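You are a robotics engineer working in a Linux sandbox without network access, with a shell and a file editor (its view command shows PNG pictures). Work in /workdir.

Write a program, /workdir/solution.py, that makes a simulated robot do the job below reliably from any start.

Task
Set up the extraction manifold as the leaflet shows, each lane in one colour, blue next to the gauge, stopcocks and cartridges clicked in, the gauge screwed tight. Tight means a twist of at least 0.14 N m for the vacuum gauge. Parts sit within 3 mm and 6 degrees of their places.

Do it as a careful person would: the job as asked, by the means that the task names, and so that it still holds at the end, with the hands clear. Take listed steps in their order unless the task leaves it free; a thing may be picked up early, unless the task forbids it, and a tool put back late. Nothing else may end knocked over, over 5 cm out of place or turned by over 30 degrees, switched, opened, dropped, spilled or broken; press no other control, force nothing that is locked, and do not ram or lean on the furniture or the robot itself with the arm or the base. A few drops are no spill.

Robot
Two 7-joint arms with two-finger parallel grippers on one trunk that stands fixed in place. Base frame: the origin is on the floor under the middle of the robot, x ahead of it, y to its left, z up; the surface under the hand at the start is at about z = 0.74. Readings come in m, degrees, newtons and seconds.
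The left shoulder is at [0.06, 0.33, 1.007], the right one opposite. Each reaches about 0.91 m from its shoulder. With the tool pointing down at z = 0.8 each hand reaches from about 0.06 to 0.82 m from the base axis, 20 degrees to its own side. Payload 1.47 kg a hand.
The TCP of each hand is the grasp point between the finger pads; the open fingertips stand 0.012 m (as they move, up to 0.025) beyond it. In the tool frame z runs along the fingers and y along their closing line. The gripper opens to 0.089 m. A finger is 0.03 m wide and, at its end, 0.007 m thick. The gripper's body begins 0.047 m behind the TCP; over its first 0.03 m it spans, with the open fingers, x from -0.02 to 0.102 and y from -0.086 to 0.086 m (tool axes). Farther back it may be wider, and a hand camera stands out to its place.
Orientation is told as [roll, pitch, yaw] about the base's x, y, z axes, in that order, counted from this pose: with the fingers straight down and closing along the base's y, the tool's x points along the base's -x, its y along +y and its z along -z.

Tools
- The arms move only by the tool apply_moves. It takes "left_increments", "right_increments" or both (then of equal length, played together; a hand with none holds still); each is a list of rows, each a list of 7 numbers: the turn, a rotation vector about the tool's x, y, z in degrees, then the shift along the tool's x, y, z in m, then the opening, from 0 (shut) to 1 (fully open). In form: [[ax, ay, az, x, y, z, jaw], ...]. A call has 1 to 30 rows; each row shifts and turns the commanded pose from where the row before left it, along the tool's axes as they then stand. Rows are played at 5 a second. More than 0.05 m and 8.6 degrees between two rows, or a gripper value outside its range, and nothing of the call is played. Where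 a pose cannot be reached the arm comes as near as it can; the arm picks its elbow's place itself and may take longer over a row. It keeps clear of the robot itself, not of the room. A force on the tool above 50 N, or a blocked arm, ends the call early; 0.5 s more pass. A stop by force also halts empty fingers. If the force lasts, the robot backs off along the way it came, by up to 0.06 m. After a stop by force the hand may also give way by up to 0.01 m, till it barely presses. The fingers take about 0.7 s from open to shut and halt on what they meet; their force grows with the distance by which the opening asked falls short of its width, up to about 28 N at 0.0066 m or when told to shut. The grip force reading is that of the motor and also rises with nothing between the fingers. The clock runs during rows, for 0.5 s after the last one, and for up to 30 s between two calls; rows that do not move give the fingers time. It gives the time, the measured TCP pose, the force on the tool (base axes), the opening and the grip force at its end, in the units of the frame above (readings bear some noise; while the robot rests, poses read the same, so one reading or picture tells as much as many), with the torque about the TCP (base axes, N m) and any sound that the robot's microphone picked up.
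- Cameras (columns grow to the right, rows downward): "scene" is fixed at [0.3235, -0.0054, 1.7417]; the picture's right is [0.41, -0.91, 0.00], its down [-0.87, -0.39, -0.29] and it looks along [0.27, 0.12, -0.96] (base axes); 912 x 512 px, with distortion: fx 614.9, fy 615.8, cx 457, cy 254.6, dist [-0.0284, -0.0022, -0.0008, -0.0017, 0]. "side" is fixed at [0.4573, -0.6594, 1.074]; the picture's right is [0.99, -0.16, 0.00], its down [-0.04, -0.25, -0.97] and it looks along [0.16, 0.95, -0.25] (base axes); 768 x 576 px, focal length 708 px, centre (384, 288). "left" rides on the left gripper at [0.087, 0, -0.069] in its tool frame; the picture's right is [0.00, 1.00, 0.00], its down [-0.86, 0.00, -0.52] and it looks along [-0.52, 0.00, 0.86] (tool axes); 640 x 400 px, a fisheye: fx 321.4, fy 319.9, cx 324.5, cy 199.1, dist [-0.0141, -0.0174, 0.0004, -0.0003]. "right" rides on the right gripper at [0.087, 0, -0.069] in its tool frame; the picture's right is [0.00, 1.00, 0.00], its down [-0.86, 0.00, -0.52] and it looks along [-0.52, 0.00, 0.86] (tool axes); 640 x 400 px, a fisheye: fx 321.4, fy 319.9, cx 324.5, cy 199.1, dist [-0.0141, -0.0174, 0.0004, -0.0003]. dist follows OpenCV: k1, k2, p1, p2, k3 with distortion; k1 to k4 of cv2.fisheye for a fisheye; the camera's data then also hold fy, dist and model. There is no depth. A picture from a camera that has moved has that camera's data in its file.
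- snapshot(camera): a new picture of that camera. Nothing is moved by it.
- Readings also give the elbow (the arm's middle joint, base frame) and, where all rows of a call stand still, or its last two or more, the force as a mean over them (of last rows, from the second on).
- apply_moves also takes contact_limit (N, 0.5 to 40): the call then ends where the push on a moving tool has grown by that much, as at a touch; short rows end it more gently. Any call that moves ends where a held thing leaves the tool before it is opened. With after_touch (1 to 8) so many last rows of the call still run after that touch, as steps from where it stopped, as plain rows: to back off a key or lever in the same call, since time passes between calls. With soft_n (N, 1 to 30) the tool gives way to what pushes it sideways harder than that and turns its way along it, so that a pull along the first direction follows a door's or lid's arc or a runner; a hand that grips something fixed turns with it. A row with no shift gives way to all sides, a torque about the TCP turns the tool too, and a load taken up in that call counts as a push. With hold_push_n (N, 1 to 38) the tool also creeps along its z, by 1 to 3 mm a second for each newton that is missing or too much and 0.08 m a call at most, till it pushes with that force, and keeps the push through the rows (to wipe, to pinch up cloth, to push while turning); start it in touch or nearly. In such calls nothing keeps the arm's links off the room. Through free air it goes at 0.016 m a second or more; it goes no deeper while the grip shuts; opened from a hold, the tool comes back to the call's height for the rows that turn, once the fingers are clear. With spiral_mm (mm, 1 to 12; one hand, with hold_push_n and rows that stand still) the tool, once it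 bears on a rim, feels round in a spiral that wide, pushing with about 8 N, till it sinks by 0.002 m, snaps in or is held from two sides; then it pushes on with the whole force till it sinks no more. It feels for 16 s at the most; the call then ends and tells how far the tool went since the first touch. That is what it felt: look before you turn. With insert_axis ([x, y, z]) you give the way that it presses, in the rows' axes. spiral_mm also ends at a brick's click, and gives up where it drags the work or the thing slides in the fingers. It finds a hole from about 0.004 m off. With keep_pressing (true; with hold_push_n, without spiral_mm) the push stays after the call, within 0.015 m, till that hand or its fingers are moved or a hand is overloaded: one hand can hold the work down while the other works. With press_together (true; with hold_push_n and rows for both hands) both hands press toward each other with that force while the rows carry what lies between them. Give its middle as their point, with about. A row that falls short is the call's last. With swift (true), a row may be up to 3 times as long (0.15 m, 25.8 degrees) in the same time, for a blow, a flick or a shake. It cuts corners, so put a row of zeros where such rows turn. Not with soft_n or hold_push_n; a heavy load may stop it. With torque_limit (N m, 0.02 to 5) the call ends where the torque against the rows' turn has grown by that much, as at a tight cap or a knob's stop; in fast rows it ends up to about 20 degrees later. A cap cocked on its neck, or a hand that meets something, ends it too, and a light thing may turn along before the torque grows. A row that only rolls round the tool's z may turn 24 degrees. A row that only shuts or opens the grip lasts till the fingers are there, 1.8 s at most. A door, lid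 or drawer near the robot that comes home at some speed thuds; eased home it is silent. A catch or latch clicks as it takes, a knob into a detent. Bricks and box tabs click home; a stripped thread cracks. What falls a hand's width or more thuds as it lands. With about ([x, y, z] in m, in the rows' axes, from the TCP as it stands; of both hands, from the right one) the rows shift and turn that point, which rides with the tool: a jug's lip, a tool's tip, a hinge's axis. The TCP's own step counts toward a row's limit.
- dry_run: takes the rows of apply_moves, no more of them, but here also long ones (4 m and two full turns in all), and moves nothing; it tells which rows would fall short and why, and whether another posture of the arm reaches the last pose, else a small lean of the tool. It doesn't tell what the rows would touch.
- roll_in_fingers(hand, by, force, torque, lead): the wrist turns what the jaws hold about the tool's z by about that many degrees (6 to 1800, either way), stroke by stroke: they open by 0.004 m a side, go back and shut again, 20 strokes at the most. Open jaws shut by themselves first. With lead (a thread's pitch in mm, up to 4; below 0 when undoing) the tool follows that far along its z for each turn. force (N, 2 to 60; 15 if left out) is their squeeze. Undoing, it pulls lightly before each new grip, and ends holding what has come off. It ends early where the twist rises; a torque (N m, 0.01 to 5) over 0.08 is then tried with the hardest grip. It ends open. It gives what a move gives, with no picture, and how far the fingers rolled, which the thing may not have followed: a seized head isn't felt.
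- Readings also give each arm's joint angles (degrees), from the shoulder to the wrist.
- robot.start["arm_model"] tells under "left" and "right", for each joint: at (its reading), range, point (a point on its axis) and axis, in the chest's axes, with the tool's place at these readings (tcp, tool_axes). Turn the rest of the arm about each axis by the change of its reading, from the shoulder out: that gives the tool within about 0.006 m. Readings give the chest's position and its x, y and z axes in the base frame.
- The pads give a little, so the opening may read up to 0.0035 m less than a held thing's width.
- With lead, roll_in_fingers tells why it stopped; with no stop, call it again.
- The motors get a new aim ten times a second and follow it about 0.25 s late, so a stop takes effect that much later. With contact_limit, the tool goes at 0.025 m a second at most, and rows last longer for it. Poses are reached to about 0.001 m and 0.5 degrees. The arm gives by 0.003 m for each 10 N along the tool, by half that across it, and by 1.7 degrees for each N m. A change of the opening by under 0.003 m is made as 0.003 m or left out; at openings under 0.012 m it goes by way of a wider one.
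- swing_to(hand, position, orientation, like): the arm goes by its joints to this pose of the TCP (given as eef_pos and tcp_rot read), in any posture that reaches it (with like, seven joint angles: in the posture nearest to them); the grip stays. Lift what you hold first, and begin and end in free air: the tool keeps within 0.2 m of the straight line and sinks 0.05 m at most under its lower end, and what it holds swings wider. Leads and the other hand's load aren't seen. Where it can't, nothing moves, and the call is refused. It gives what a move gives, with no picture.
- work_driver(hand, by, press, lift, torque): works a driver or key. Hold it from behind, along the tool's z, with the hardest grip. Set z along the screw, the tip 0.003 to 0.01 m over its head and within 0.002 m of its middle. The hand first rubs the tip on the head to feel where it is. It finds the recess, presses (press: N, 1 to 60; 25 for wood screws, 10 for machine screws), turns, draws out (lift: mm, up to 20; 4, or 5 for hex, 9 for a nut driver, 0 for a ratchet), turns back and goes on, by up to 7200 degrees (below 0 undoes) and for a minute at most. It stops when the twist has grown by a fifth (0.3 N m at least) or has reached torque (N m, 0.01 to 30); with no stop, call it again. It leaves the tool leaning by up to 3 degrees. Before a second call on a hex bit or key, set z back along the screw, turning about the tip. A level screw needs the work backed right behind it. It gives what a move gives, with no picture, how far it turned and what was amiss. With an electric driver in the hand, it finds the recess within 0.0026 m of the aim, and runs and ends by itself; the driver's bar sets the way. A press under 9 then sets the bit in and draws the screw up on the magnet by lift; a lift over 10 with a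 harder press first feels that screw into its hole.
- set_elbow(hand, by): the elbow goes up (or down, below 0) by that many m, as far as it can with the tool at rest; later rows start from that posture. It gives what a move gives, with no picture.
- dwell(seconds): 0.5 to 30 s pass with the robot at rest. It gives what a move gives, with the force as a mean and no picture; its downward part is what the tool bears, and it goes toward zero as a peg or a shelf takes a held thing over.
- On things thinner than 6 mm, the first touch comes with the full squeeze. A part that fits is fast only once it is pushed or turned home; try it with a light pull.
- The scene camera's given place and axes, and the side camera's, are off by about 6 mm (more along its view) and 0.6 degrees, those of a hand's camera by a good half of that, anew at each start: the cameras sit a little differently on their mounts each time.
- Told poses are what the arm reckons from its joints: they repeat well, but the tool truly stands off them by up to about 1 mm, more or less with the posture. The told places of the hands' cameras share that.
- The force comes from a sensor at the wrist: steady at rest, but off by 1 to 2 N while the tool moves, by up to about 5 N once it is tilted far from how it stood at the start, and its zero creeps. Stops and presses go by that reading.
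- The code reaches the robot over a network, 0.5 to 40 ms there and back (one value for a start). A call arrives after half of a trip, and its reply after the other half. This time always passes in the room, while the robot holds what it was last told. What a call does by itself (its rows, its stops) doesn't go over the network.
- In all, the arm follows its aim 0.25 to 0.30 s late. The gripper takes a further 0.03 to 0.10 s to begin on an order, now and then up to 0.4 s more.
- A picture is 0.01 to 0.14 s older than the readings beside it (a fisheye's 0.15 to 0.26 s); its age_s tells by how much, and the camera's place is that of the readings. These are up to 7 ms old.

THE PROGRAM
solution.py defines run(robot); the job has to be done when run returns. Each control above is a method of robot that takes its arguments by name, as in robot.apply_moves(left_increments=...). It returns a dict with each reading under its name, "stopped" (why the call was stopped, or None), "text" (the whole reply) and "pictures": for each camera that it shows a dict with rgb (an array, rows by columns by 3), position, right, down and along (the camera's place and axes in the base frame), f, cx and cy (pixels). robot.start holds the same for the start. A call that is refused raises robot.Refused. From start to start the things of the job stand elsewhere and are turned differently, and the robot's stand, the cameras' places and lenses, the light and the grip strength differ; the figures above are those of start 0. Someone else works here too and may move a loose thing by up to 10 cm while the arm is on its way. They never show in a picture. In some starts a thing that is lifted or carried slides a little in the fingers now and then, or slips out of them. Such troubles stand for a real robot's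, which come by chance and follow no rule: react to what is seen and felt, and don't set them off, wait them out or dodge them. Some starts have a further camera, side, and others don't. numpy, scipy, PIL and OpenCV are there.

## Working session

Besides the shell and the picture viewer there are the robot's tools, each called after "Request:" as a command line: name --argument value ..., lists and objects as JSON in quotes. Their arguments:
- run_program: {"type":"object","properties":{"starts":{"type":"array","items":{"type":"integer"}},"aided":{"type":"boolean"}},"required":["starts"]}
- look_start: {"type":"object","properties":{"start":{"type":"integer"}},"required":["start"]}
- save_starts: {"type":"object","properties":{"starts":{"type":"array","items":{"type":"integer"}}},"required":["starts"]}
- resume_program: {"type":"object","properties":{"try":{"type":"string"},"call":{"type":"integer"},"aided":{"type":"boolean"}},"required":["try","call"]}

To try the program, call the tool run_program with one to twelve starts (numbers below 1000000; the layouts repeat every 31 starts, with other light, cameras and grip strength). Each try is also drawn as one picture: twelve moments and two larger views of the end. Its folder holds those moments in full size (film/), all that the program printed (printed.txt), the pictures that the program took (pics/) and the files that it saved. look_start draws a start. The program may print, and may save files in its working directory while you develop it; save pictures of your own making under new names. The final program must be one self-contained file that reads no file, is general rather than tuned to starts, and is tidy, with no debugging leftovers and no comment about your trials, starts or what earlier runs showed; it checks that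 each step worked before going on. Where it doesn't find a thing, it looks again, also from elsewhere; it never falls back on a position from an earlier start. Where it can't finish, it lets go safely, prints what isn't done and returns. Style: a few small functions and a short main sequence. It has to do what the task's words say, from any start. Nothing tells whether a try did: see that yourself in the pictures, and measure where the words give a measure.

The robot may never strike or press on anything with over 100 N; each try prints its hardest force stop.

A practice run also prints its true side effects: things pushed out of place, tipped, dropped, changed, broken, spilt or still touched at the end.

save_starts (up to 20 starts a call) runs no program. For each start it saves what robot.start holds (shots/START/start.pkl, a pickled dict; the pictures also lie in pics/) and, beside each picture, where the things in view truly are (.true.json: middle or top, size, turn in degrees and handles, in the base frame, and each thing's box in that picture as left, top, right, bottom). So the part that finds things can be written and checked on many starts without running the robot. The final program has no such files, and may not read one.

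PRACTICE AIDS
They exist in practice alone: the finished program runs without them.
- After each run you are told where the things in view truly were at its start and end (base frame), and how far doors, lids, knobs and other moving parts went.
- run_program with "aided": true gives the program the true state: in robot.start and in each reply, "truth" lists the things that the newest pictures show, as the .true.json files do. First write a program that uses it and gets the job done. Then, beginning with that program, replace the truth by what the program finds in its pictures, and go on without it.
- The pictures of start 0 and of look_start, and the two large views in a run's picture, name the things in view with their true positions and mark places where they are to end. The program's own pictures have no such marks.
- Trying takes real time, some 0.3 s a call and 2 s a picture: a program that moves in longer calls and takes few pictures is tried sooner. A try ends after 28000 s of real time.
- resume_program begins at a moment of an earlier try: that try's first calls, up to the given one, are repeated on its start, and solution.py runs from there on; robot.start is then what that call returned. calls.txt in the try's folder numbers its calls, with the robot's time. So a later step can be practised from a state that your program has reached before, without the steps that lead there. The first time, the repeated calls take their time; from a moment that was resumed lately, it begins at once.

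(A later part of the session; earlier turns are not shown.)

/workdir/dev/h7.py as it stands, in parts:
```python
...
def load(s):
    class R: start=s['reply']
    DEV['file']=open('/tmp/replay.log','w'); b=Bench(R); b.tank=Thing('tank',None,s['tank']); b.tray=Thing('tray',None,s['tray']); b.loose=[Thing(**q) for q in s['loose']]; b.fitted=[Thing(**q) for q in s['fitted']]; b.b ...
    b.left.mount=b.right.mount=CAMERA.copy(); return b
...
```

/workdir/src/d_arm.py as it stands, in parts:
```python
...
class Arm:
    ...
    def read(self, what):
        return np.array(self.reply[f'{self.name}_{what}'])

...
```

Request:
run_program --starts '[144,145,146,147,148,149,150,151,152,153]'

```text
start 144: the program ran to its end; ended at 800 s after 459 calls; force stops 0; side effects: none; picture: runs/041_start144/film.png
truly, at the start (base frame, m): manifold tank middle [0.414, 0.076, 0.795], turned 72.0 degrees; tube rack middle [0.736, 0.253, 0.778], turned 70.0 degrees; manifold lid middle [0.519, 0.356, 0.768], turned 91.0 degrees; red collection tube middle [0.696, -0.035, 0.78], turned 97.0 degrees; yellow collection tube middle [0.605, -0.046, 0.78], turned 97.0 degrees; green collection tube middle [0.742, -0.029, 0.78], turned 97.0 degrees; blue collection tube middle [0.651, -0.041, 0.78], turned 97.0 degrees; red stopcock middle [0.637, 0.038, 0.77], turned -83.0 degrees; red cartridge middle [0.739, -0.234, 0.748], turned -152.0 degrees; yellow stopcock middle [0.728, 0.05, 0.77], turned -83.0 degrees; yellow cartridge middle [0.739, -0.107, 0.748], turned -173.0 degrees; green stopcock middle [0.683, 0.044, 0.77], turned -83.0 degrees; green cartridge middle [0.534, -0.127, 0.748], turned -136.0 degrees; blue stopcock middle [0.591, 0.033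, 0.77], turned -83.0 degrees; blue cartridge middle [0.665, -0.166, 0.748], turned 179.0 degrees; vacuum gauge middle [0.55, -0.013, 0.78], turned -83.0 degrees
truly, at the end (base frame, m): manifold tank middle [0.414, 0.076, 0.795], turned 72.0 degrees; tube rack middle [0.408, 0.054, 0.788], turned 72.0 degrees; manifold lid middle [0.407, 0.054, 0.848], turned 72.0 degrees; red collection tube middle [0.385, -0.015, 0.788], turned -86.0 degrees; yellow collection tube middle [0.397, 0.02, 0.788], turned 49.0 degrees; green collection tube middle [0.419, 0.088, 0.788], turned -56.0 degrees; blue collection tube middle [0.43, 0.124, 0.788], turned 49.0 degrees; red stopcock middle [0.388, -0.016, 0.867], turned 71.0 degrees; red cartridge middle [0.384, -0.015, 0.91], turned -36.0 degrees; yellow stopcock middle [0.399, 0.02, 0.867], turned 72.0 degrees; yellow cartridge middle [0.396, 0.021, 0.91], turned -31.0 degrees; green stopcock middle [0.421, 0.087, 0.867], turned 72.0 degrees; green cartridge middle [0.417, 0.088, 0.91], turned -27.0 degrees; blue stopcock middle [0.432, 0.123, 0.867], turned 71.0 degrees; blue cartridge middle [0.429, 0.124, 0.91], turned -177.0 degrees; vacuum gauge middle [0.449, 0.183, 0.858], turned -94.0 degrees
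Trouble: the left camera does not see the rack clearly.
The manifold is set up.

start 145: the program ran to its end; ended at 8810 s after 6841 calls; force stops 0; side effects: none; picture: runs/041_start145/film.png
truly, at the start (base frame, m): manifold tank middle [0.671, 0.173, 0.795], turned -95.0 degrees; tube rack middle [0.467, 0.066, 0.778], turned 140.0 degrees; manifold lid middle [0.721, 0.397, 0.768], turned -22.0 degrees; red collection tube middle [0.688, -0.135, 0.78], turned 90.0 degrees; yellow collection tube middle [0.596, -0.135, 0.78], turned 90.0 degrees; green collection tube middle [0.734, -0.135, 0.78], turned 90.0 degrees; blue collection tube middle [0.642, -0.135, 0.78], turned 90.0 degrees; red stopcock middle [0.638, -0.022, 0.745], turned 86.0 degrees; red cartridge middle [0.642, -0.095, 0.781], turned 90.0 degrees; yellow stopcock middle [0.751, 0.008, 0.745], turned -16.0 degrees; yellow cartridge middle [0.688, -0.095, 0.781], turned 90.0 degrees; green stopcock middle [0.693, -0.023, 0.745], turned -89.0 degrees; green cartridge middle [0.679, -0.207, 0.748], turned -160.0 degrees; blue stopcock middle [0.605, -0.022, 0.745], turned 87.0 degrees; blue cartridge middle [0.734, -0.095, 0.781], turned 90.0 degrees; vacuum gauge middle [0.546, -0.095, 0.78], turned -90.0 degrees
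truly, at the end (base frame, m): manifold tank middle [0.419, -0.02, 0.795], turned -94.0 degrees; tube rack middle [0.421, 0.002, 0.788], turned -94.0 degrees; manifold lid middle [0.421, 0.003, 0.848], turned -94.0 degrees; red collection tube middle [0.425, 0.075, 0.788], turned 57.0 degrees; yellow collection tube middle [0.423, 0.037, 0.788], turned 27.0 degrees; green collection tube middle [0.419, -0.033, 0.788], turned 118.0 degrees; blue collection tube middle [0.417, -0.071, 0.788], turned 70.0 degrees; red stopcock middle [0.422, 0.076, 0.867], turned -93.0 degrees; red cartridge middle [0.634, -0.094, 0.779], turned 47.0 degrees; yellow stopcock middle [0.42, 0.038, 0.867], turned -93.0 degrees; yellow cartridge middle [0.424, 0.038, 0.91], turned 65.0 degrees; green stopcock middle [0.415, -0.032, 0.867], turned -94.0 degrees; green cartridge middle [0.419, -0.032, 0.91], turned 151.0 degrees; blue stopcock middle [0.412, -0.07, 0.867], turned -94.0 degrees; blue cartridge middle [0.416, -0.069, 0.911], turned 91.0 degrees; vacuum gauge middle [0.412, -0.132, 0.858], turned -57.0 degrees
Trouble: the red cartridge does not hold fast.
Trouble: the red cartridge could not be picked up.
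Trouble: the red cartridge could not be picked up.
Trouble: the red cartridge could not be picked up.
Trouble: the red cartridge could not be picked up.
Trouble: the red cartridge could not be picked up.
Trouble: the red cartridge could not be picked up.
Gave up. Not fitted: the red cartridge

start 146: the program ran to its end; ended at 882 s after 498 calls; force stops 0; side effects: none; picture: runs/041_start146/film.png
truly, at the start (base frame, m): manifold tank middle [0.703, 0.136, 0.795], turned 89.0 degrees; tube rack middle [0.547, 0.143, 0.778], turned 64.0 degrees; manifold lid middle [0.724, 0.37, 0.768], turned -22.0 degrees; red collection tube middle [0.682, -0.125, 0.78], turned 91.0 degrees; yellow collection tube middle [0.59, -0.127, 0.78], turned 91.0 degrees; green collection tube middle [0.728, -0.124, 0.78], turned 91.0 degrees; blue collection tube middle [0.636, -0.126, 0.78], turned 91.0 degrees; red stopcock middle [0.63, -0.046, 0.77], turned -89.0 degrees; red cartridge middle [0.635, -0.086, 0.781], turned 91.0 degrees; yellow stopcock middle [0.782, -0.063, 0.745], turned -65.0 degrees; yellow cartridge middle [0.712, -0.217, 0.748], turned 157.0 degrees; green stopcock middle [0.676, -0.045, 0.77], turned -89.0 degrees; green cartridge middle [0.54, -0.181, 0.748], turned -165.0 degrees; blue stopcock middle [0.584, -0.047, 0.77], turned -89.0 degrees; blue cartridge middle [0.727, -0.084, 0.781], turned 91.0 degrees; vacuum gauge middle [0.539, -0.088, 0.78], turned -89.0 degrees
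truly, at the end (base frame, m): manifold tank middle [0.406, 0.053, 0.795], turned 90.0 degrees; tube rack middle [0.405, 0.029, 0.788], turned 90.0 degrees; manifold lid middle [0.406, 0.03, 0.848], turned 90.0 degrees; red collection tube middle [0.405, -0.044, 0.788], turned 164.0 degrees; yellow collection tube middle [0.405, -0.006, 0.788], turned 45.0 degrees; green collection tube middle [0.405, 0.063, 0.788], turned 122.0 degrees; blue collection tube middle [0.405, 0.101, 0.788], turned -118.0 degrees; red stopcock middle [0.41, -0.043, 0.867], turned 90.0 degrees; red cartridge middle [0.407, -0.042, 0.91], turned 52.0 degrees; yellow stopcock middle [0.41, -0.005, 0.867], turned 90.0 degrees; yellow cartridge middle [0.406, -0.005, 0.91], turned -33.0 degrees; green stopcock middle [0.41, 0.065, 0.867], turned 90.0 degrees; green cartridge middle [0.406, 0.065, 0.91], turned -32.0 degrees; blue stopcock middle [0.41, 0.103, 0.867], turned 90.0 degrees; blue cartridge middle [0.406, 0.104, 0.91], turned 85.0 degrees; vacuum gauge middle [0.405, 0.166, 0.858], turned -110.0 degrees
The manifold is set up.

start 147: the program ran to its end; ended at 926 s after 546 calls; force stops 0; side effects: none; picture: runs/041_start147/film.png
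truly, at the start (base frame, m): manifold tank middle [0.706, 0.154, 0.795], turned 88.0 degrees; tube rack middle [0.484, 0.101, 0.778], turned -119.0 degrees; manifold lid middle [0.515, 0.34, 0.768], turned 50.0 degrees; red collection tube middle [0.627, -0.186, 0.78], turned 70.0 degrees; yellow collection tube middle [0.541, -0.155, 0.78], turned 70.0 degrees; green collection tube middle [0.671, -0.202, 0.78], turned 70.0 degrees; blue collection tube middle [0.584, -0.171, 0.78], turned 70.0 degrees; red stopcock middle [0.646, -0.067, 0.748], turned -121.0 degrees; red cartridge middle [0.598, -0.133, 0.781], turned 70.0 degrees; yellow stopcock middle [0.727, -0.136, 0.75], turned -11.0 degrees; yellow cartridge middle [0.641, -0.149, 0.781], turned 70.0 degrees; green stopcock middle [0.679, -0.081, 0.745], turned -126.0 degrees; green cartridge middle [0.554, -0.118, 0.781], turned 70.0 degrees; blue stopcock middle [0.617, 0.003, 0.745], turned -178.0 degrees; blue cartridge middle [0.834, -0.146, 0.748], turned -81.0 degrees; vacuum gauge middle [0.507, -0.101, 0.78], turned -110.0 degrees
truly, at the end (base frame, m): manifold tank middle [0.403, 0.04, 0.795], turned 90.0 degrees; tube rack middle [0.402, 0.018, 0.788], turned 90.0 degrees; manifold lid middle [0.402, 0.017, 0.848], turned 90.0 degrees; red collection tube middle [0.402, -0.055, 0.788], turned 70.0 degrees; yellow collection tube middle [0.401, -0.017, 0.788], turned 71.0 degrees; green collection tube middle [0.402, 0.053, 0.788], turned 55.0 degrees; blue collection tube middle [0.401, 0.091, 0.788], turned 71.0 degrees; red stopcock middle [0.406, -0.056, 0.867], turned 90.0 degrees; red cartridge middle [0.403, -0.055, 0.91], turned 53.0 degrees; yellow cartridge middle [0.403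, -0.017, 0.91], turned 85.0 degrees; green stopcock middle [0.406, 0.052, 0.867], turned 90.0 degrees; green cartridge middle [0.403, 0.053, 0.91], turned 53.0 degrees; blue stopcock middle [0.406, 0.09, 0.867], turned 89.0 degrees; blue cartridge middle [0.403, 0.09, 0.91], turned -44.0 degrees; vacuum gauge middle [0.403, 0.153, 0.858], turned -56.0 degrees; white mailer left outer wall middle [0.338, -0.64, 0.741], turned to -0.0 degrees (shut 90.0, open 0.0)
truly, parts that move: white mailer left outer wall turns from 90 (shut) to 0 (open) degrees: -0 at the start, -0 to -0 on the way, -0 at the end
The manifold is set up.

start 148: the program ran to its end; ended at 921 s after 536 calls; force stops 0; side effects: none; picture: runs/041_start148/film.png
truly, at the start (base frame, m): manifold tank middle [0.665, 0.16, 0.795], turned 90.0 degrees; tube rack middle [0.471, 0.147, 0.778], turned 152.0 degrees; manifold lid middle [0.556, 0.376, 0.768], turned 86.0 degrees; red collection tube middle [0.688, -0.135, 0.78], turned 90.0 degrees; yellow collection tube middle [0.596, -0.135, 0.78], turned 90.0 degrees; green collection tube middle [0.734, -0.135, 0.78], turned 90.0 degrees; blue collection tube middle [0.642, -0.135, 0.78], turned 90.0 degrees; red stopcock middle [0.684, -0.028, 0.75], turned 62.0 degrees; red cartridge middle [0.642, -0.095, 0.781], turned 90.0 degrees; yellow stopcock middle [0.78, -0.084, 0.745], turned 162.0 degrees; yellow cartridge middle [0.688, -0.095, 0.781], turned 90.0 degrees; green stopcock middle [0.684, -0.055, 0.77], turned -90.0 degrees; green cartridge middle [0.596, -0.095, 0.781], turned 90.0 degrees; blue stopcock middle [0.605, 0.006, 0.745], turned 11.0 degrees; blue cartridge middle [0.763, -0.237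, 0.748], turned 85.0 degrees; vacuum gauge middle [0.546, -0.095, 0.78], turned -90.0 degrees
truly, at the end (base frame, m): manifold tank middle [0.406, 0.041, 0.795], turned 91.0 degrees; tube rack middle [0.406, 0.019, 0.788], turned 91.0 degrees; manifold lid middle [0.407, 0.019, 0.848], turned 91.0 degrees; red collection tube middle [0.407, -0.055, 0.788], turned 74.0 degrees; yellow collection tube middle [0.406, -0.016, 0.788], turned 77.0 degrees; green collection tube middle [0.405, 0.055, 0.788], turned 15.0 degrees; blue collection tube middle [0.405, 0.092, 0.788], turned 108.0 degrees; red cartridge middle [0.409, -0.053, 0.91], turned 71.0 degrees; yellow stopcock middle [0.411, -0.016, 0.867], turned 91.0 degrees; yellow cartridge middle [0.408, -0.016, 0.91], turned 87.0 degrees; green stopcock middle [0.41, 0.054, 0.867], turned 90.0 degrees; green cartridge middle [0.407, 0.054, 0.91], turned 71.0 degrees; blue stopcock middle [0.41, 0.092, 0.867], turned 90.0 degrees; blue cartridge middle [0.406, 0.092, 0.91], turned 179.0 degrees; vacuum gauge middle [0.404, 0.154, 0.858], turned -112.0 degrees; white mailer left outer wall middle [0.338, -0.64, 0.741], turned to -0.0 degrees (shut 90.0, open 0.0)
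truly, parts that move: white mailer left outer wall turns from 90 (shut) to 0 (open) degrees: -0 at the start, -0 to -0 on the way, -0 at the end
The manifold is set up.

start 149: the program ran to its end; ended at 838 s after 492 calls; force stops 0; side effects: none; picture: runs/041_start149/film.png
truly, at the start (base frame, m): manifold tank middle [0.67, 0.113, 0.795], turned -66.0 degrees; tube rack middle [0.428, 0.143, 0.778], turned -52.0 degrees; manifold lid middle [0.671, 0.381, 0.768], turned 57.0 degrees; red collection tube middle [0.688, -0.135, 0.78], turned 90.0 degrees; yellow collection tube middle [0.596, -0.135, 0.78], turned 90.0 degrees; green collection tube middle [0.734, -0.135, 0.78], turned 90.0 degrees; blue collection tube middle [0.642, -0.135, 0.78], turned 90.0 degrees; red stopcock middle [0.616, -0.196, 0.745], turned 72.0 degrees; red cartridge middle [0.558, -0.221, 0.748], turned 59.0 degrees; yellow stopcock middle [0.73, -0.055, 0.77], turned -90.0 degrees; yellow cartridge middle [0.688, -0.095, 0.781], turned 90.0 degrees; green stopcock middle [0.684, -0.055, 0.77], turned -90.0 degrees; green cartridge middle [0.596, -0.095, 0.781], turned 90.0 degrees; blue stopcock middle [0.592, -0.055, 0.77], turned -90.0 degrees; blue cartridge middle [0.881, -0.137, 0.748], turned -114.0 degrees; vacuum gauge middle [0.546, -0.095, 0.78], turned -90.0 degrees
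truly, at the end (base frame, m): manifold tank middle [0.447, 0.054, 0.795], turned -65.0 degrees; tube rack middle [0.437, 0.074, 0.788], turned -65.0 degrees; manifold lid middle [0.439, 0.075, 0.848], turned -65.0 degrees; red collection tube middle [0.407, 0.139, 0.788], turned 70.0 degrees; yellow collection tube middle [0.422, 0.105, 0.788], turned -21.0 degrees; green collection tube middle [0.452, 0.041, 0.788], turned 8.0 degrees; blue collection tube middle [0.468, 0.007, 0.788], turned 131.0 degrees; red stopcock middle [0.404, 0.14, 0.867], turned -66.0 degrees; red cartridge middle [0.408, 0.141, 0.91], turned -163.0 degrees; yellow stopcock middle [0.42, 0.105, 0.867], turned -65.0 degrees; yellow cartridge middle [0.424, 0.107, 0.91], turned 124.0 degrees; green stopcock middle [0.45, 0.042, 0.867], turned -65.0 degrees; green cartridge middle [0.454, 0.043, 0.91], turned 54.0 degrees; blue stopcock middle [0.466, 0.007, 0.867], turned -65.0 degrees; blue cartridge middle [0.469, 0.009, 0.91], turned 178.0 degrees; vacuum gauge middle [0.495, -0.048, 0.858], turned -72.0 degrees
The manifold is set up.

start 150: the program ran to its end; ended at 1076 s after 610 calls; force stops 0; side effects: none; picture: runs/041_start150/film.png
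truly, at the start (base frame, m): manifold tank middle [0.67, 0.243, 0.795], turned -78.0 degrees; tube rack middle [0.321, -0.089, 0.778], turned -67.0 degrees; manifold lid middle [0.506, 0.18, 0.768], turned 70.0 degrees; red collection tube middle [0.688, -0.235, 0.78], turned 90.0 degrees; yellow collection tube middle [0.596, -0.235, 0.78], turned 90.0 degrees; green collection tube middle [0.734, -0.235, 0.78], turned 90.0 degrees; blue collection tube middle [0.642, -0.235, 0.78], turned 90.0 degrees; red stopcock middle [0.638, -0.155, 0.77], turned -90.0 degrees; red cartridge middle [0.652, -0.301, 0.748], turned 69.0 degrees; yellow stopcock middle [0.78, -0.173, 0.745], turned -45.0 degrees; yellow cartridge middle [0.696, -0.291, 0.748], turned 29.0 degrees; green stopcock middle [0.676, -0.119, 0.745], turned 86.0 degrees; green cartridge middle [0.578, -0.344, 0.748], turned 30.0 degrees; blue stopcock middle [0.592, -0.155, 0.77], turned -90.0 degrees; blue cartridge middle [0.804, -0.266, 0.748], turned 47.0 degrees; vacuum gauge middle [0.546, -0.195, 0.78], turned -90.0 degrees
truly, at the end (base frame, m): manifold tank middle [0.365, -0.021, 0.795], turned -78.0 degrees; tube rack middle [0.359, 0.0, 0.788], turned -77.0 degrees; manifold lid middle [0.36, 0.002, 0.848], turned -77.0 degrees; red collection tube middle [0.342, 0.071, 0.788], turned -167.0 degrees; yellow collection tube middle [0.351, 0.035, 0.788], turned 28.0 degrees; green collection tube middle [0.367, -0.034, 0.788], turned 28.0 degrees; blue collection tube middle [0.375, -0.071, 0.788], turned 77.0 degrees; red stopcock middle [0.341, 0.072, 0.867], turned -77.0 degrees; red cartridge middle [0.344, 0.073, 0.91], turned 154.0 degrees; yellow stopcock middle [0.349, 0.035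, 0.867], turned -77.0 degrees; yellow cartridge middle [0.353, 0.036, 0.91], turned 156.0 degrees; green stopcock middle [0.364, -0.033, 0.867], turned -77.0 degrees; green cartridge middle [0.368, -0.033, 0.91], turned -10.0 degrees; blue stopcock middle [0.373, -0.071, 0.867], turned -76.0 degrees; blue cartridge middle [0.376, -0.07, 0.91], turned -38.0 degrees; vacuum gauge middle [0.39, -0.132, 0.858], turned -98.0 degrees
Trouble: the green stopcock slipped out of the fingers.
Trouble: the green cartridge slipped out of the fingers.
The manifold is set up.

start 151: the program ran to its end; ended at 992 s after 578 calls; force stops 0; side effects: none; picture: runs/041_start151/film.png
truly, at the start (base frame, m): manifold tank middle [0.72, 0.185, 0.795], turned -92.0 degrees; tube rack middle [0.453, 0.083, 0.778], turned 23.0 degrees; manifold lid middle [0.581, 0.356, 0.768], turned 75.0 degrees; red collection tube middle [0.735, -0.127, 0.78], turned 96.0 degrees; yellow collection tube middle [0.643, -0.137, 0.78], turned 96.0 degrees; green collection tube middle [0.78, -0.122, 0.78], turned 96.0 degrees; blue collection tube middle [0.689, -0.132, 0.78], turned 96.0 degrees; red stopcock middle [0.676, -0.053, 0.77], turned -84.0 degrees; red cartridge middle [0.684, -0.093, 0.781], turned 96.0 degrees; yellow stopcock middle [0.826, 0.078, 0.745], turned -90.0 degrees; yellow cartridge middle [0.73, -0.088, 0.781], turned 96.0 degrees; green stopcock middle [0.722, -0.048, 0.77], turned -84.0 degrees; green cartridge middle [0.639, -0.098, 0.781], turned 96.0 degrees; blue stopcock middle [0.64, 0.079, 0.745], turned 2.0 degrees; blue cartridge middle [0.776, -0.083, 0.781], turned 96.0 degrees; vacuum gauge middle [0.589, -0.103, 0.78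], turned -84.0 degrees
truly, at the end (base frame, m): manifold tank middle [0.421, -0.006, 0.795], turned -91.0 degrees; tube rack middle [0.421, 0.016, 0.788], turned -92.0 degrees; manifold lid middle [0.421, 0.016, 0.848], turned -91.0 degrees; red collection tube middle [0.423, 0.09, 0.788], turned 110.0 degrees; yellow collection tube middle [0.422, 0.052, 0.788], turned 79.0 degrees; green collection tube middle [0.42, -0.018, 0.788], turned 152.0 degrees; blue collection tube middle [0.418, -0.057, 0.788], turned 61.0 degrees; red stopcock middle [0.419, 0.089, 0.867], turned -92.0 degrees; red cartridge middle [0.423, 0.089, 0.91], turned 19.0 degrees; yellow stopcock middle [0.418, 0.051, 0.867], turned -91.0 degrees; yellow cartridge middle [0.422, 0.051, 0.91], turned 109.0 degrees; green stopcock middle [0.417, -0.019, 0.867], turned -91.0 degrees; green cartridge middle [0.421, -0.019, 0.91], turned 50.0 degrees; blue stopcock middle [0.416, -0.057, 0.867], turned -91.0 degrees; blue cartridge middle [0.42, -0.057, 0.91], turned 95.0 degrees; vacuum gauge middle [0.418, -0.119, 0.858], turned -108.0 degrees
Trouble: the yellow stopcock slipped out of the fingers.
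Trouble: the red cartridge does not hold fast.
The manifold is set up.

start 152: the program ran to its end; ended at 1068 s after 640 calls; force stops 0; side effects: none; picture: runs/041_start152/film.png
truly, at the start (base frame, m): manifold tank middle [0.478, -0.064, 0.795], turned -1.0 degrees; tube rack middle [0.607, 0.054, 0.778], turned 3.0 degrees; manifold lid middle [0.559, 0.273, 0.768], turned -38.0 degrees; red collection tube middle [0.688, -0.235, 0.78], turned 90.0 degrees; yellow collection tube middle [0.596, -0.235, 0.78], turned 90.0 degrees; green collection tube middle [0.734, -0.235, 0.78], turned 90.0 degrees; blue collection tube middle [0.642, -0.235, 0.78], turned 90.0 degrees; red stopcock middle [0.638, -0.155, 0.77], turned -90.0 degrees; red cartridge middle [0.657, -0.308, 0.748], turned -168.0 degrees; yellow stopcock middle [0.71, -0.114, 0.745], turned 88.0 degrees; yellow cartridge middle [0.688, -0.195, 0.781], turned 90.0 degrees; green stopcock middle [0.684, -0.155, 0.77], turned -90.0 degrees; green cartridge middle [0.535, -0.295, 0.748], turned 154.0 degrees; blue stopcock middle [0.592, -0.155, 0.77], turned -90.0 degrees; blue cartridge middle [0.887, -0.256, 0.748], turned -156.0 degrees; vacuum gauge middle [0.546, -0.195, 0.78], turned -90.0 degrees
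truly, at the end (base frame, m): manifold tank middle [0.514, -0.035, 0.795], turned -2.0 degrees; tube rack middle [0.489, -0.033, 0.788], turned -2.0 degrees; manifold lid middle [0.49, -0.033, 0.848], turned -2.0 degrees; red collection tube middle [0.416, -0.03, 0.788], turned -137.0 degrees; yellow collection tube middle [0.454, -0.031, 0.788], turned -152.0 degrees; green collection tube middle [0.524, -0.034, 0.788], turned 163.0 degrees; blue collection tube middle [0.562, -0.035, 0.788], turned 178.0 degrees; red stopcock middle [0.417, -0.034, 0.867], turned -2.0 degrees; red cartridge middle [0.417, -0.03, 0.91], turned 155.0 degrees; yellow stopcock middle [0.455, -0.035, 0.867], turned -2.0 degrees; yellow cartridge middle [0.455, -0.031, 0.91], turned 89.0 degrees; green stopcock middle [0.525, -0.038, 0.867], turned -1.0 degrees; green cartridge middle [0.525, -0.034, 0.91], turned 108.0 degrees; blue stopcock middle [0.563, -0.039, 0.867], turned -1.0 degrees; blue cartridge middle [0.563, -0.036, 0.91], turned 91.0 degrees; vacuum gauge middle [0.627, -0.039, 0.858], turned -68.0 degrees
The manifold is set up.

start 153: the program ran to its end; ended at 974 s after 554 calls; force stops 0; side effects: none; picture: runs/041_start153/film.png
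truly, at the start (base frame, m): manifold tank middle [0.698, 0.026, 0.795], turned 104.0 degrees; tube rack middle [0.513, 0.064, 0.778], turned -105.0 degrees; manifold lid middle [0.543, 0.283, 0.768], turned -149.0 degrees; red collection tube middle [0.688, -0.235, 0.78], turned 90.0 degrees; yellow collection tube middle [0.596, -0.235, 0.78], turned 90.0 degrees; green collection tube middle [0.734, -0.235, 0.78], turned 90.0 degrees; blue collection tube middle [0.642, -0.235, 0.78], turned 90.0 degrees; red stopcock middle [0.638, -0.155, 0.77], turned -90.0 degrees; red cartridge middle [0.642, -0.195, 0.781], turned 90.0 degrees; yellow stopcock middle [0.73, -0.155, 0.77], turned -90.0 degrees; yellow cartridge middle [0.662, -0.269, 0.748], turned -173.0 degrees; green stopcock middle [0.684, -0.155, 0.77], turned -90.0 degrees; green cartridge middle [0.53, -0.319, 0.748], turned -52.0 degrees; blue stopcock middle [0.592, -0.155, 0.77], turned -90.0 degrees; blue cartridge middle [0.68, -0.332, 0.748], turned -178.0 degrees; vacuum gauge middle [0.546, -0.195, 0.78], turned -90.0 degrees
truly, at the end (base frame, m): manifold tank middle [0.357, 0.026, 0.795], turned 104.0 degrees; tube rack middle [0.361, 0.003, 0.788], turned 104.0 degrees; manifold lid middle [0.362, 0.005, 0.848], turned 103.0 degrees; red collection tube middle [0.378, -0.068, 0.788], turned -56.0 degrees; yellow collection tube middle [0.369, -0.032, 0.788], turned 28.0 degrees; green collection tube middle [0.352, 0.036, 0.788], turned -166.0 degrees; blue collection tube middle [0.344, 0.074, 0.788], turned 89.0 degrees; red stopcock middle [0.382, -0.066, 0.867], turned 103.0 degrees; red cartridge middle [0.379, -0.066, 0.91], turned 68.0 degrees; yellow stopcock middle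 [0.373, -0.029, 0.867], turned 103.0 degrees; yellow cartridge middle [0.37, -0.029, 0.91], turned -17.0 degrees; green stopcock middle [0.357, 0.039, 0.867], turned 103.0 degrees; green cartridge middle [0.354, 0.039, 0.91], turned -9.0 degrees; blue stopcock middle [0.348, 0.076, 0.867], turned 102.0 degrees; blue cartridge middle [0.345, 0.076, 0.91], turned 180.0 degrees; vacuum gauge middle [0.33, 0.136, 0.858], turned -98.0 degrees
Trouble: the red tube slipped out of the fingers.
The manifold is set up.
```

```bash
cd /workdir/runs/041_start145; ls; ls pics | wc -l; ls pics | sed -n '60,110p' | tr '\n' ' '; head -3 calls.txt; cat printed.txt
```

```text
calls.txt
film
film.png
pics
printed.txt
solution.py
3372
1037_right.png 1040_right.json 1040_right.png 1043_right.json 1043_right.png 1046_right.json 1046_right.png 1049_right.json 1049_right.png 1052_right.json 1052_right.png 1055_right.json 1055_right.png 1058_right.json 1058_right.png 1061_right.json 1061_right.png 1067_left.json 1067_left.png 1072_right.json 1072_right.png 1078_right.json 1078_right.png 107_right.json 107_right.png 1083_right.json 1083_right.png 1086_right.json 1086_right.png 1089_right.json 1089_right.png 1092_right.json 1092_right.png 1097_right.json 1097_right.png 1101_right.json 1101_right.png 1108_left.json 1108_left.png 1113_right.json 1113_right.png 1116_right.json 1116_right.png 1120_right.json 1120_right.png 1124_right.json 1124_right.png 1130_left.json 1130_left.png 1133_left.json 1133_left.png 1 1.9 s swing_to
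2 3.8 s swing_to
3 5.9 s swing_to
Trouble: the red cartridge does not hold fast.
Trouble: the red cartridge could not be picked up.
Trouble: the red cartridge could not be picked up.
Trouble: the red cartridge could not be picked up.
Trouble: the red cartridge could not be picked up.
Trouble: the red cartridge could not be picked up.
Trouble: the red cartridge could not be picked up.
Gave up. Not fitted: the red cartridge
```

View /workdir/runs/041_start145/film.png

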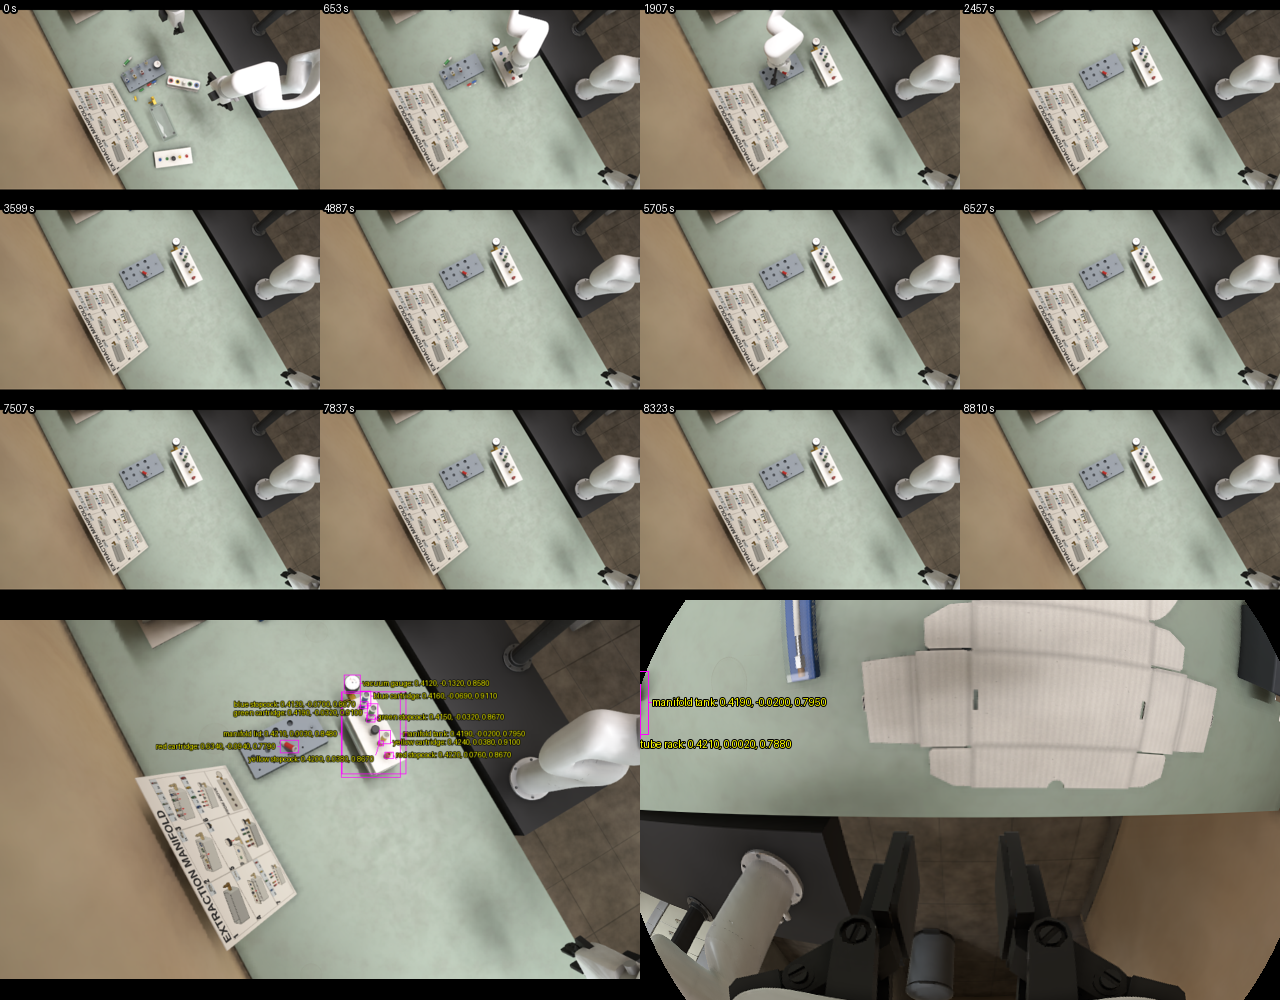

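```bash
cd /workdir/runs/041_start145; python3 - <<'EOF'
import glob,json,cv2,numpy as np,os
fs=sorted(glob.glob('pics/*_right.png'),key=lambda f:int(os.path.basename(f).split('_')[0]))
calls=open('calls.txt').read().splitlines()
P=np.array([0.634,-0.094,0.779]); out=[]
for f in fs:
    n=int(os.path.basename(f).split('_')[0])
    if n<480 or n>1100: continue
    j=json.load(open(f[:-4]+'.json'))
    R=np.array([j['right'],j['down'],j['along']]); p=R@(P-np.array(j['position']))
    if np.linalg.norm(p)<0.24 and p[2]>0.85*np.linalg.norm(p):
        r=np.hypot(p[0],p[1]); t=np.arctan2(r,p[2]); u=int(321*t*p[0]/r+324); v=int(320*t*p[1]/r+199)
        im=cv2.copyMakeBorder(cv2.imread(f),80,80,80,80,0)[v:v+160,u:u+160]
        im=cv2.resize(im,(256,256),interpolation=cv2.INTER_CUBIC); cv2.putText(im,str(n),(4,18),0,0.6,(0,255,255),2); out.append(im)
print(len(out)); out=out[:18]; out+= [0*out[0]]*(-len(out)%6)
cv2.imwrite('/workdir/view/a.png',np.vstack([np.hstack(out[i:i+6]) for i in range(0,len(out),6)]))
EOF
sed -n '500,640p' calls.txt | awk '{printf "%s:%s ", $1, substr($4,1,2)}'
```

```text
13
500:ap 501:sw 502:ap 503:sn 504:sw 505:sw 506:sw 507:ap 508:ap 509:ap 510:ap 511:ap 512:ap 513:ap 514:sw 515:sw 516:sw 517:ap 518:sn 519:sw 520:ap 521:sn 522:ap 523:ap 524:ap 525:ap 526:sw 527:sw 528:sw 529:ap 530:sn 531:sw 532:sw 533:ap 534:ap 535:ap 536:ap 537:ap 538:ap 539:ap 540:sw 541:ap 542:sn 543:sw 544:ap 545:sn 546:ap 547:ap 548:ap 549:ap 550:sw 551:sw 552:sw 553:ap 554:sn 555:sw 556:sw 557:ap 558:ap 559:ap 560:ap 561:ap 562:ap 563:ap 564:ap 565:ap 566:ap 567:ap 568:ap 569:sw 570:sw 571:sw 572:ap 573:ap 574:ap 575:ap 576:sw 577:sw 578:sn 579:sw 580:sw 581:ap 582:sn 583:sw 584:ap 585:sn 586:sw 587:sw 588:sn 589:sw 590:sw 591:ap 592:sn 593:sw 594:ap 595:sn 596:sw 597:ap 598:sn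 599:sw 600:ap 601:sn 602:sw 603:ap 604:sn 605:sw 606:ap 607:sn 608:sw 609:ap 610:sn 611:sw 612:ap 613:sn 614:sw 615:ap 616:sn 617:sw 618:sw 619:sw 620:sw 621:ap 622:sn 623:sw 624:sw 625:sw 626:ap 627:sn 628:sw 629:sw 630:sw 631:sw 632:ap 633:sn 634:sw 635:sw 636:sw 637:ap 638:sn 639:sw 640:ap 
```

View /workdir/view/a.png

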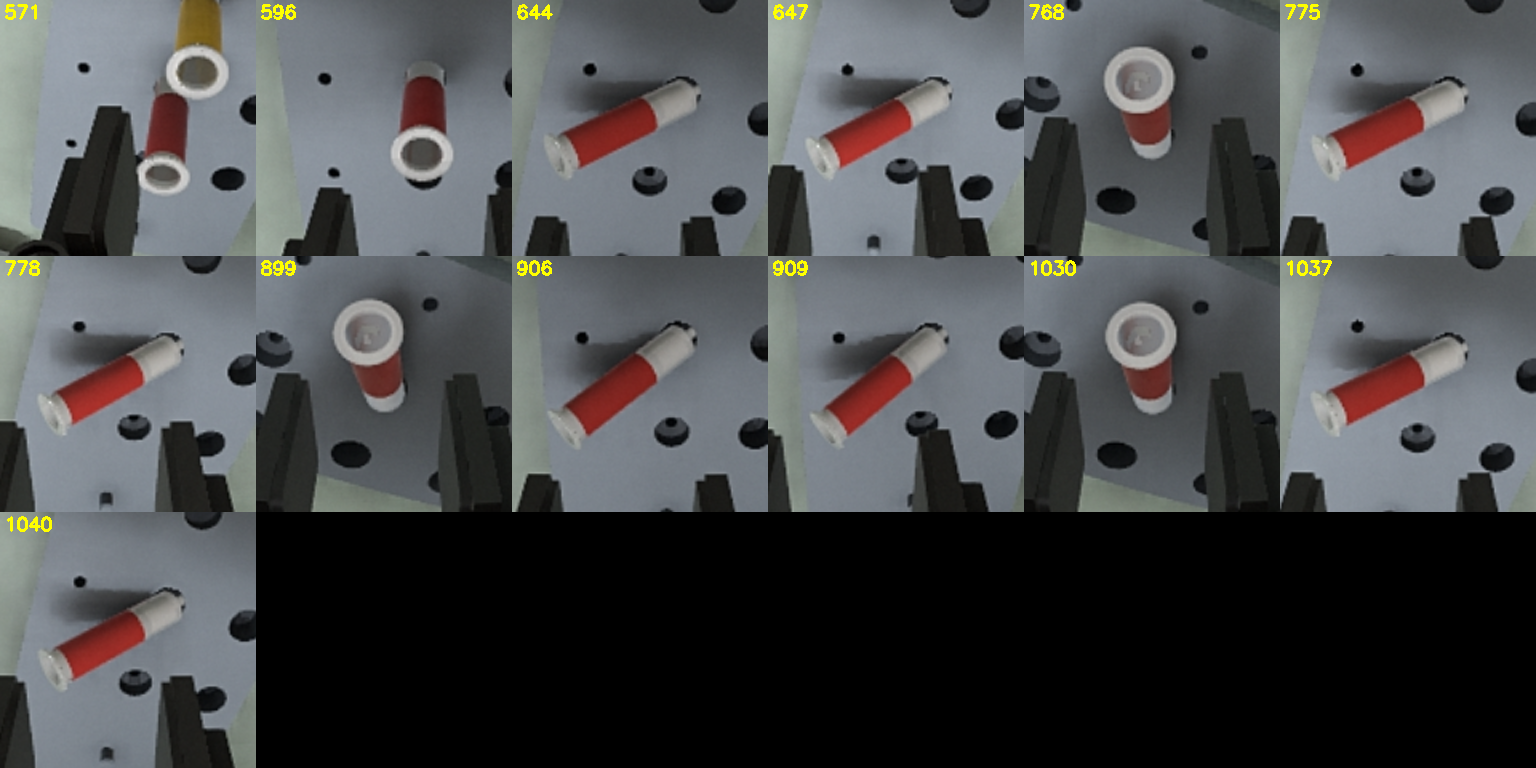

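```bash
cd /workdir/dev; cat >> q5.py <<'EOF'
R=[r for r in rows if r[0]=='cartridge' and r[1]=='U' and len(r[2])==2 and r[3]=='ok']
print('drops',sorted(round(r[2][0]-r[2][1],1) for r in R)[:10], 'single',[r[2] for r in rows if r[0]=='cartridge' and r[1]=='U' and len(r[2])==1])
EOF
python3 q5.py | tail -1; sed -n '550,578p' ../runs/041_start145/calls.txt | tr '\n' ';'; echo; cat z_log.py | head -80; cat x_drop.py | head -30; ls ../runs/040_start140/state_*
```

```text
drops [1.8, 2.2, 2.2, 2.2, 2.2, 2.3, 2.3, 2.3, 2.4, 2.4] single []
550 960.9 s swing_to;551 963.0 s swing_to;552 964.1 s swing_to;553 965.8 s apply_moves;554 965.8 s snapshot;555 967.2 s swing_to;556 968.5 s swing_to;557 969.2 s apply_moves;558 970.9 s apply_moves;559 973.1 s apply_moves;560 974.8 s apply_moves;561 975.6 s apply_moves;562 976.9 s apply_moves;563 979.2 s apply_moves;564 980.6 s apply_moves;565 983.8 s apply_moves;566 987.7 s apply_moves;567 988.8 s apply_moves;568 991.0 s apply_moves;569 992.2 s swing_to;570 994.0 s swing_to;571 995.1 s swing_to;572 998.7 s apply_moves;573 1000.0 s apply_moves;574 1001.2 s apply_moves;575 1002.3 s apply_moves;576 1004.5 s swing_to;577 1006.1 s swing_to;578 1006.1 s snapshot;


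# ---- development wrapper
import sys, pickle, time, traceback, os, re
np.set_printoptions(precision=3, suppress=True, linewidth=200)
NAMES = {'tube': 'collection tube', 'rack': 'tube rack', 'lid': 'manifold lid', 'tank': 'manifold tank', 'gauge': 'vacuum gauge'}
MID = {'tube': 34, 'stopcock': 8.5, 'cartridge': 29, 'rack': 38, 'lid': 28, 'gauge': 18, 'tank': 55}
DEV = {'file': None, 'robot': None, 'clock': 0, 'truth': {}, 'n': 0, 'tape': [], 'bench': None, 'pic': 0}

def true_error(thing):
    t = DEV['truth'].get(((thing.colour + ' ') if thing.colour else '') + NAMES.get(thing.kind, thing.kind))
    if not t: return ''
    c = carry(thing.pose, [0.024 * (thing.kind == 'tank'), 0, MID[thing.kind] * MM])
    yaw = wrap(bearing(thing.pose[:3, 0]) + (thing.twist or 0) - t['yaw'] + 90 * (thing.kind == 'stopcock'))
    if thing.kind == 'stopcock' and thing.twist is not None: c = carry(thing.pose @ turn('z', thing.twist), [0.00335, 0, 0.0085])
    show = thing.kind in ('rack', 'lid', 'tank') or thing.kind == 'stopcock' and not thing.lying
    return ' [err %s%s%s]' % (((c - t['centre']) / MM).round(1), ' yaw %.1f' % yaw * show, ' tilt %s' % t['tilt'] * (t['tilt'] not in (0, 90)))

def log(*words, check=None):
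    text = ' '.join('%.3f' % w if isinstance(w, float) else str(w) for w in words).replace('np.float64', '').replace('np.float32', '').replace('array', '')
    text = re.sub(r'stopped in row \d+ \(\w+ hand\): the force on the tool changed[^\[]*', 'TOUCH ', text)
    if isinstance(check, tuple): check = Thing(check[0], None, check[1])
    if isinstance(check, Thing): text += true_error(check)
    print('%5.0f #%d p%d %s' % (DEV['clock'], DEV['n'], DEV['pic'], text), file=DEV['file'], flush=True)

class Taped:
    def __init__(self, robot): self._r, self.start, self.Refused = robot, robot.start, robot.Refused
    def __getattr__(self, name):
        def call(**kw):
            DEV['n'] += 1
            if DEV.get('drops') and name == 'swing_to' and (reply := drop_test(self._r, kw)): DEV['tape'].append((name, kw, reply)); return reply
            try: reply = getattr(self._r, name)(**kw)
            except self.Refused as e:
                DEV['tape'].append((name, kw, str(e))); log('REFUSED', name, e); raise
            DEV['tape'].append((name, kw, reply)); DEV['clock'] = reply.get('clock', DEV['clock'])
            if name == 'snapshot': DEV['pic'] += 1
            if reply.get('truth'): DEV['truth'].update({t['name']: t for t in reply['truth']})
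            if 'hold_push_n' in kw or name == 'roll_in_fingers' or reply.get('stopped') and 'contact_limit' not in kw:
                log('   text:', [l for l in reply['text'].split('\n') if not l.startswith(('left', 'right', 'chest', 'clock'))])
            return reply
        return call

def drop_test(robot, kw):
    arm = getattr(DEV['bench'], kw['hand'])
    key = arm.load and (arm.load.kind, arm.load.colour)
    if key not in DEV['drops'] or 'insert' not in [f.name for f in traceback.extract_stack()]: return
    skip, share = DEV['drops'][key]
    if skip > 0: DEV['drops'][key] = skip - 1, share; return
    del DEV['drops'][key]
    q = arm.read('joint angles'); q = q + share * (np.array(kw['like']) - q)
    spare = Arm(robot, arm.name); spare.swing(q, forward(arm.side, q[None])[0])
    way = (np.array(kw['position']) - spare.tool[:3, 3]) * [1, 1, 0]; d = (spare.tool[:3, :3].T @ (way / norm(way) * (0.03 if arm.load.kind in PARTS else 0.005))).tolist()
    robot.apply_moves(**{arm.name + '_increments': [[0, 0, 0, *d, jaw] for jaw in (0.6 if arm.load.kind == 'gauge' else 0.4,) * 3]}); spare.grip(0); spare.rest(5)
    log('TEST DROP', arm.load, spare.tool[:3, 3]); return spare.reply

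def checkpoint(bench, steps):
    DEV['bench'] = bench
    if DEV.get('state'):
        import zlib, base64
        s = pickle.loads(zlib.decompress(base64.b64decode(DEV.pop('state'))))
        bench.tank, bench.tray = Thing('tank', None, s['tank']), Thing('tray', None, s['tray'])
        bench.loose, bench.fitted = [Thing(**t) for t in s['loose']], [Thing(**{**t, 'pose': seat(t['kind'], t['colour']), 'twist': HANDLES if t['kind'] == 'stopcock' else None}) for t in s['fitted']]
        bench.scene_error, bench.backdrop = s['err'], s['backdrop']
        (bench.left.mount, bench.right.mount), (bench.left.gap, bench.right.gap) = s['mounts'], s['gaps']
        del steps[:len(steps) - s.get('left', 8)]; DEV['n'] = s.get('n', 189); DEV['resumed'] = s
    elif bench.tank and type(bench.robot._r).__name__ != 'Tape':
        b = bench
        pickle.dump(dict(tank=b.tank.pose, tray=b.tray.pose, loose=[vars(t) for t in b.loose], fitted=[vars(t) for t in b.fitted], err=b.scene_error,
                         mounts=(b.left.mount, b.right.mount), gaps=(b.left.gap, b.right.gap), backdrop=b.backdrop, left=len(steps), n=DEV['n']), open(f"state_{DEV['n']}.pkl", 'wb'))
    log('=====', steps[0][1])
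    if len(steps) <= DEV.get('stop', 0): raise SystemError('dev stop')

main_run = run
def run(robot):
    DEV['file'] = open('log.txt', 'w'); t0 = time.process_time()
    try: main_run(Taped(robot))
    except Exception:
        log('CRASH', ' | '.join(f'{f.name}:{f.lineno}' for f in traceback.extract_tb(sys.exc_info()[2])), repr(sys.exc_info()[1])); print('CRASH', repr(sys.exc_info()[1])[:200])
    finally:
        log('END cpu', time.process_time() - t0)
def drop_plan(robot):
    rng = np.random.default_rng(int(abs(robot.start['left_eef_pos'][0]) * 1e4))
    DEV['drops'] = {(kind, colour): (0, rng.uniform(0.1, 0.7)) for kind, n in (('tube', 2), ('stopcock', 3), ('cartridge', 3)) for colour in rng.permutation(list(LANES))[:n]}
    DEV['drops'].update({(kind, None): (0, rng.uniform(0.1, 0.3)) for kind in ('rack', 'lid')})
job_run = run
def run(robot):
    drop_plan(robot)
    job_run(robot)
../runs/040_start140/state_117.pkl
../runs/040_start140/state_139.pkl
../runs/040_start140/state_159.pkl
../runs/040_start140/state_183.pkl
../runs/040_start140/state_19.pkl
../runs/040_start140/state_206.pkl
../runs/040_start140/state_242.pkl
../runs/040_start140/state_335.pkl
../runs/040_start140/state_372.pkl
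../runs/040_start140/state_39.pkl
../runs/040_start140/state_405.pkl
../runs/040_start140/state_422.pkl
../runs/040_start140/state_465.pkl
../runs/040_start140/state_515.pkl
../runs/040_start140/state_55.pkl
../runs/040_start140/state_550.pkl
../runs/040_start140/state_577.pkl
../runs/040_start140/state_601.pkl
../runs/040_start140/state_74.pkl
../runs/040_start140/state_94.pkl
```

```bash
cd /workdir; python3 - <<'EOF'
import glob,os,cv2,numpy as np
ims=[]
for r in ('041_start147','041_start148'):
    fs=sorted(glob.glob(f'runs/{r}/pics/*_right.png')+glob.glob(f'runs/{r}/pics/*_left.png'),key=lambda f:int(os.path.basename(f).split('_')[0]))
    film=sorted(glob.glob(f'runs/{r}/film/*'))
    print(r,[os.path.basename(f) for f in film][-4:])
    ims.append(np.hstack([cv2.imread(fs[-2]),cv2.imread(fs[-1])]))
cv2.imwrite('view/b.png',np.vstack(ims))
EOF
```

```text
041_start147 ['08_575s.png', '09_709s.png', '10_827s.png', '11_926s.png']
041_start148 ['08_557s.png', '09_733s.png', '10_818s.png', '11_921s.png']
```

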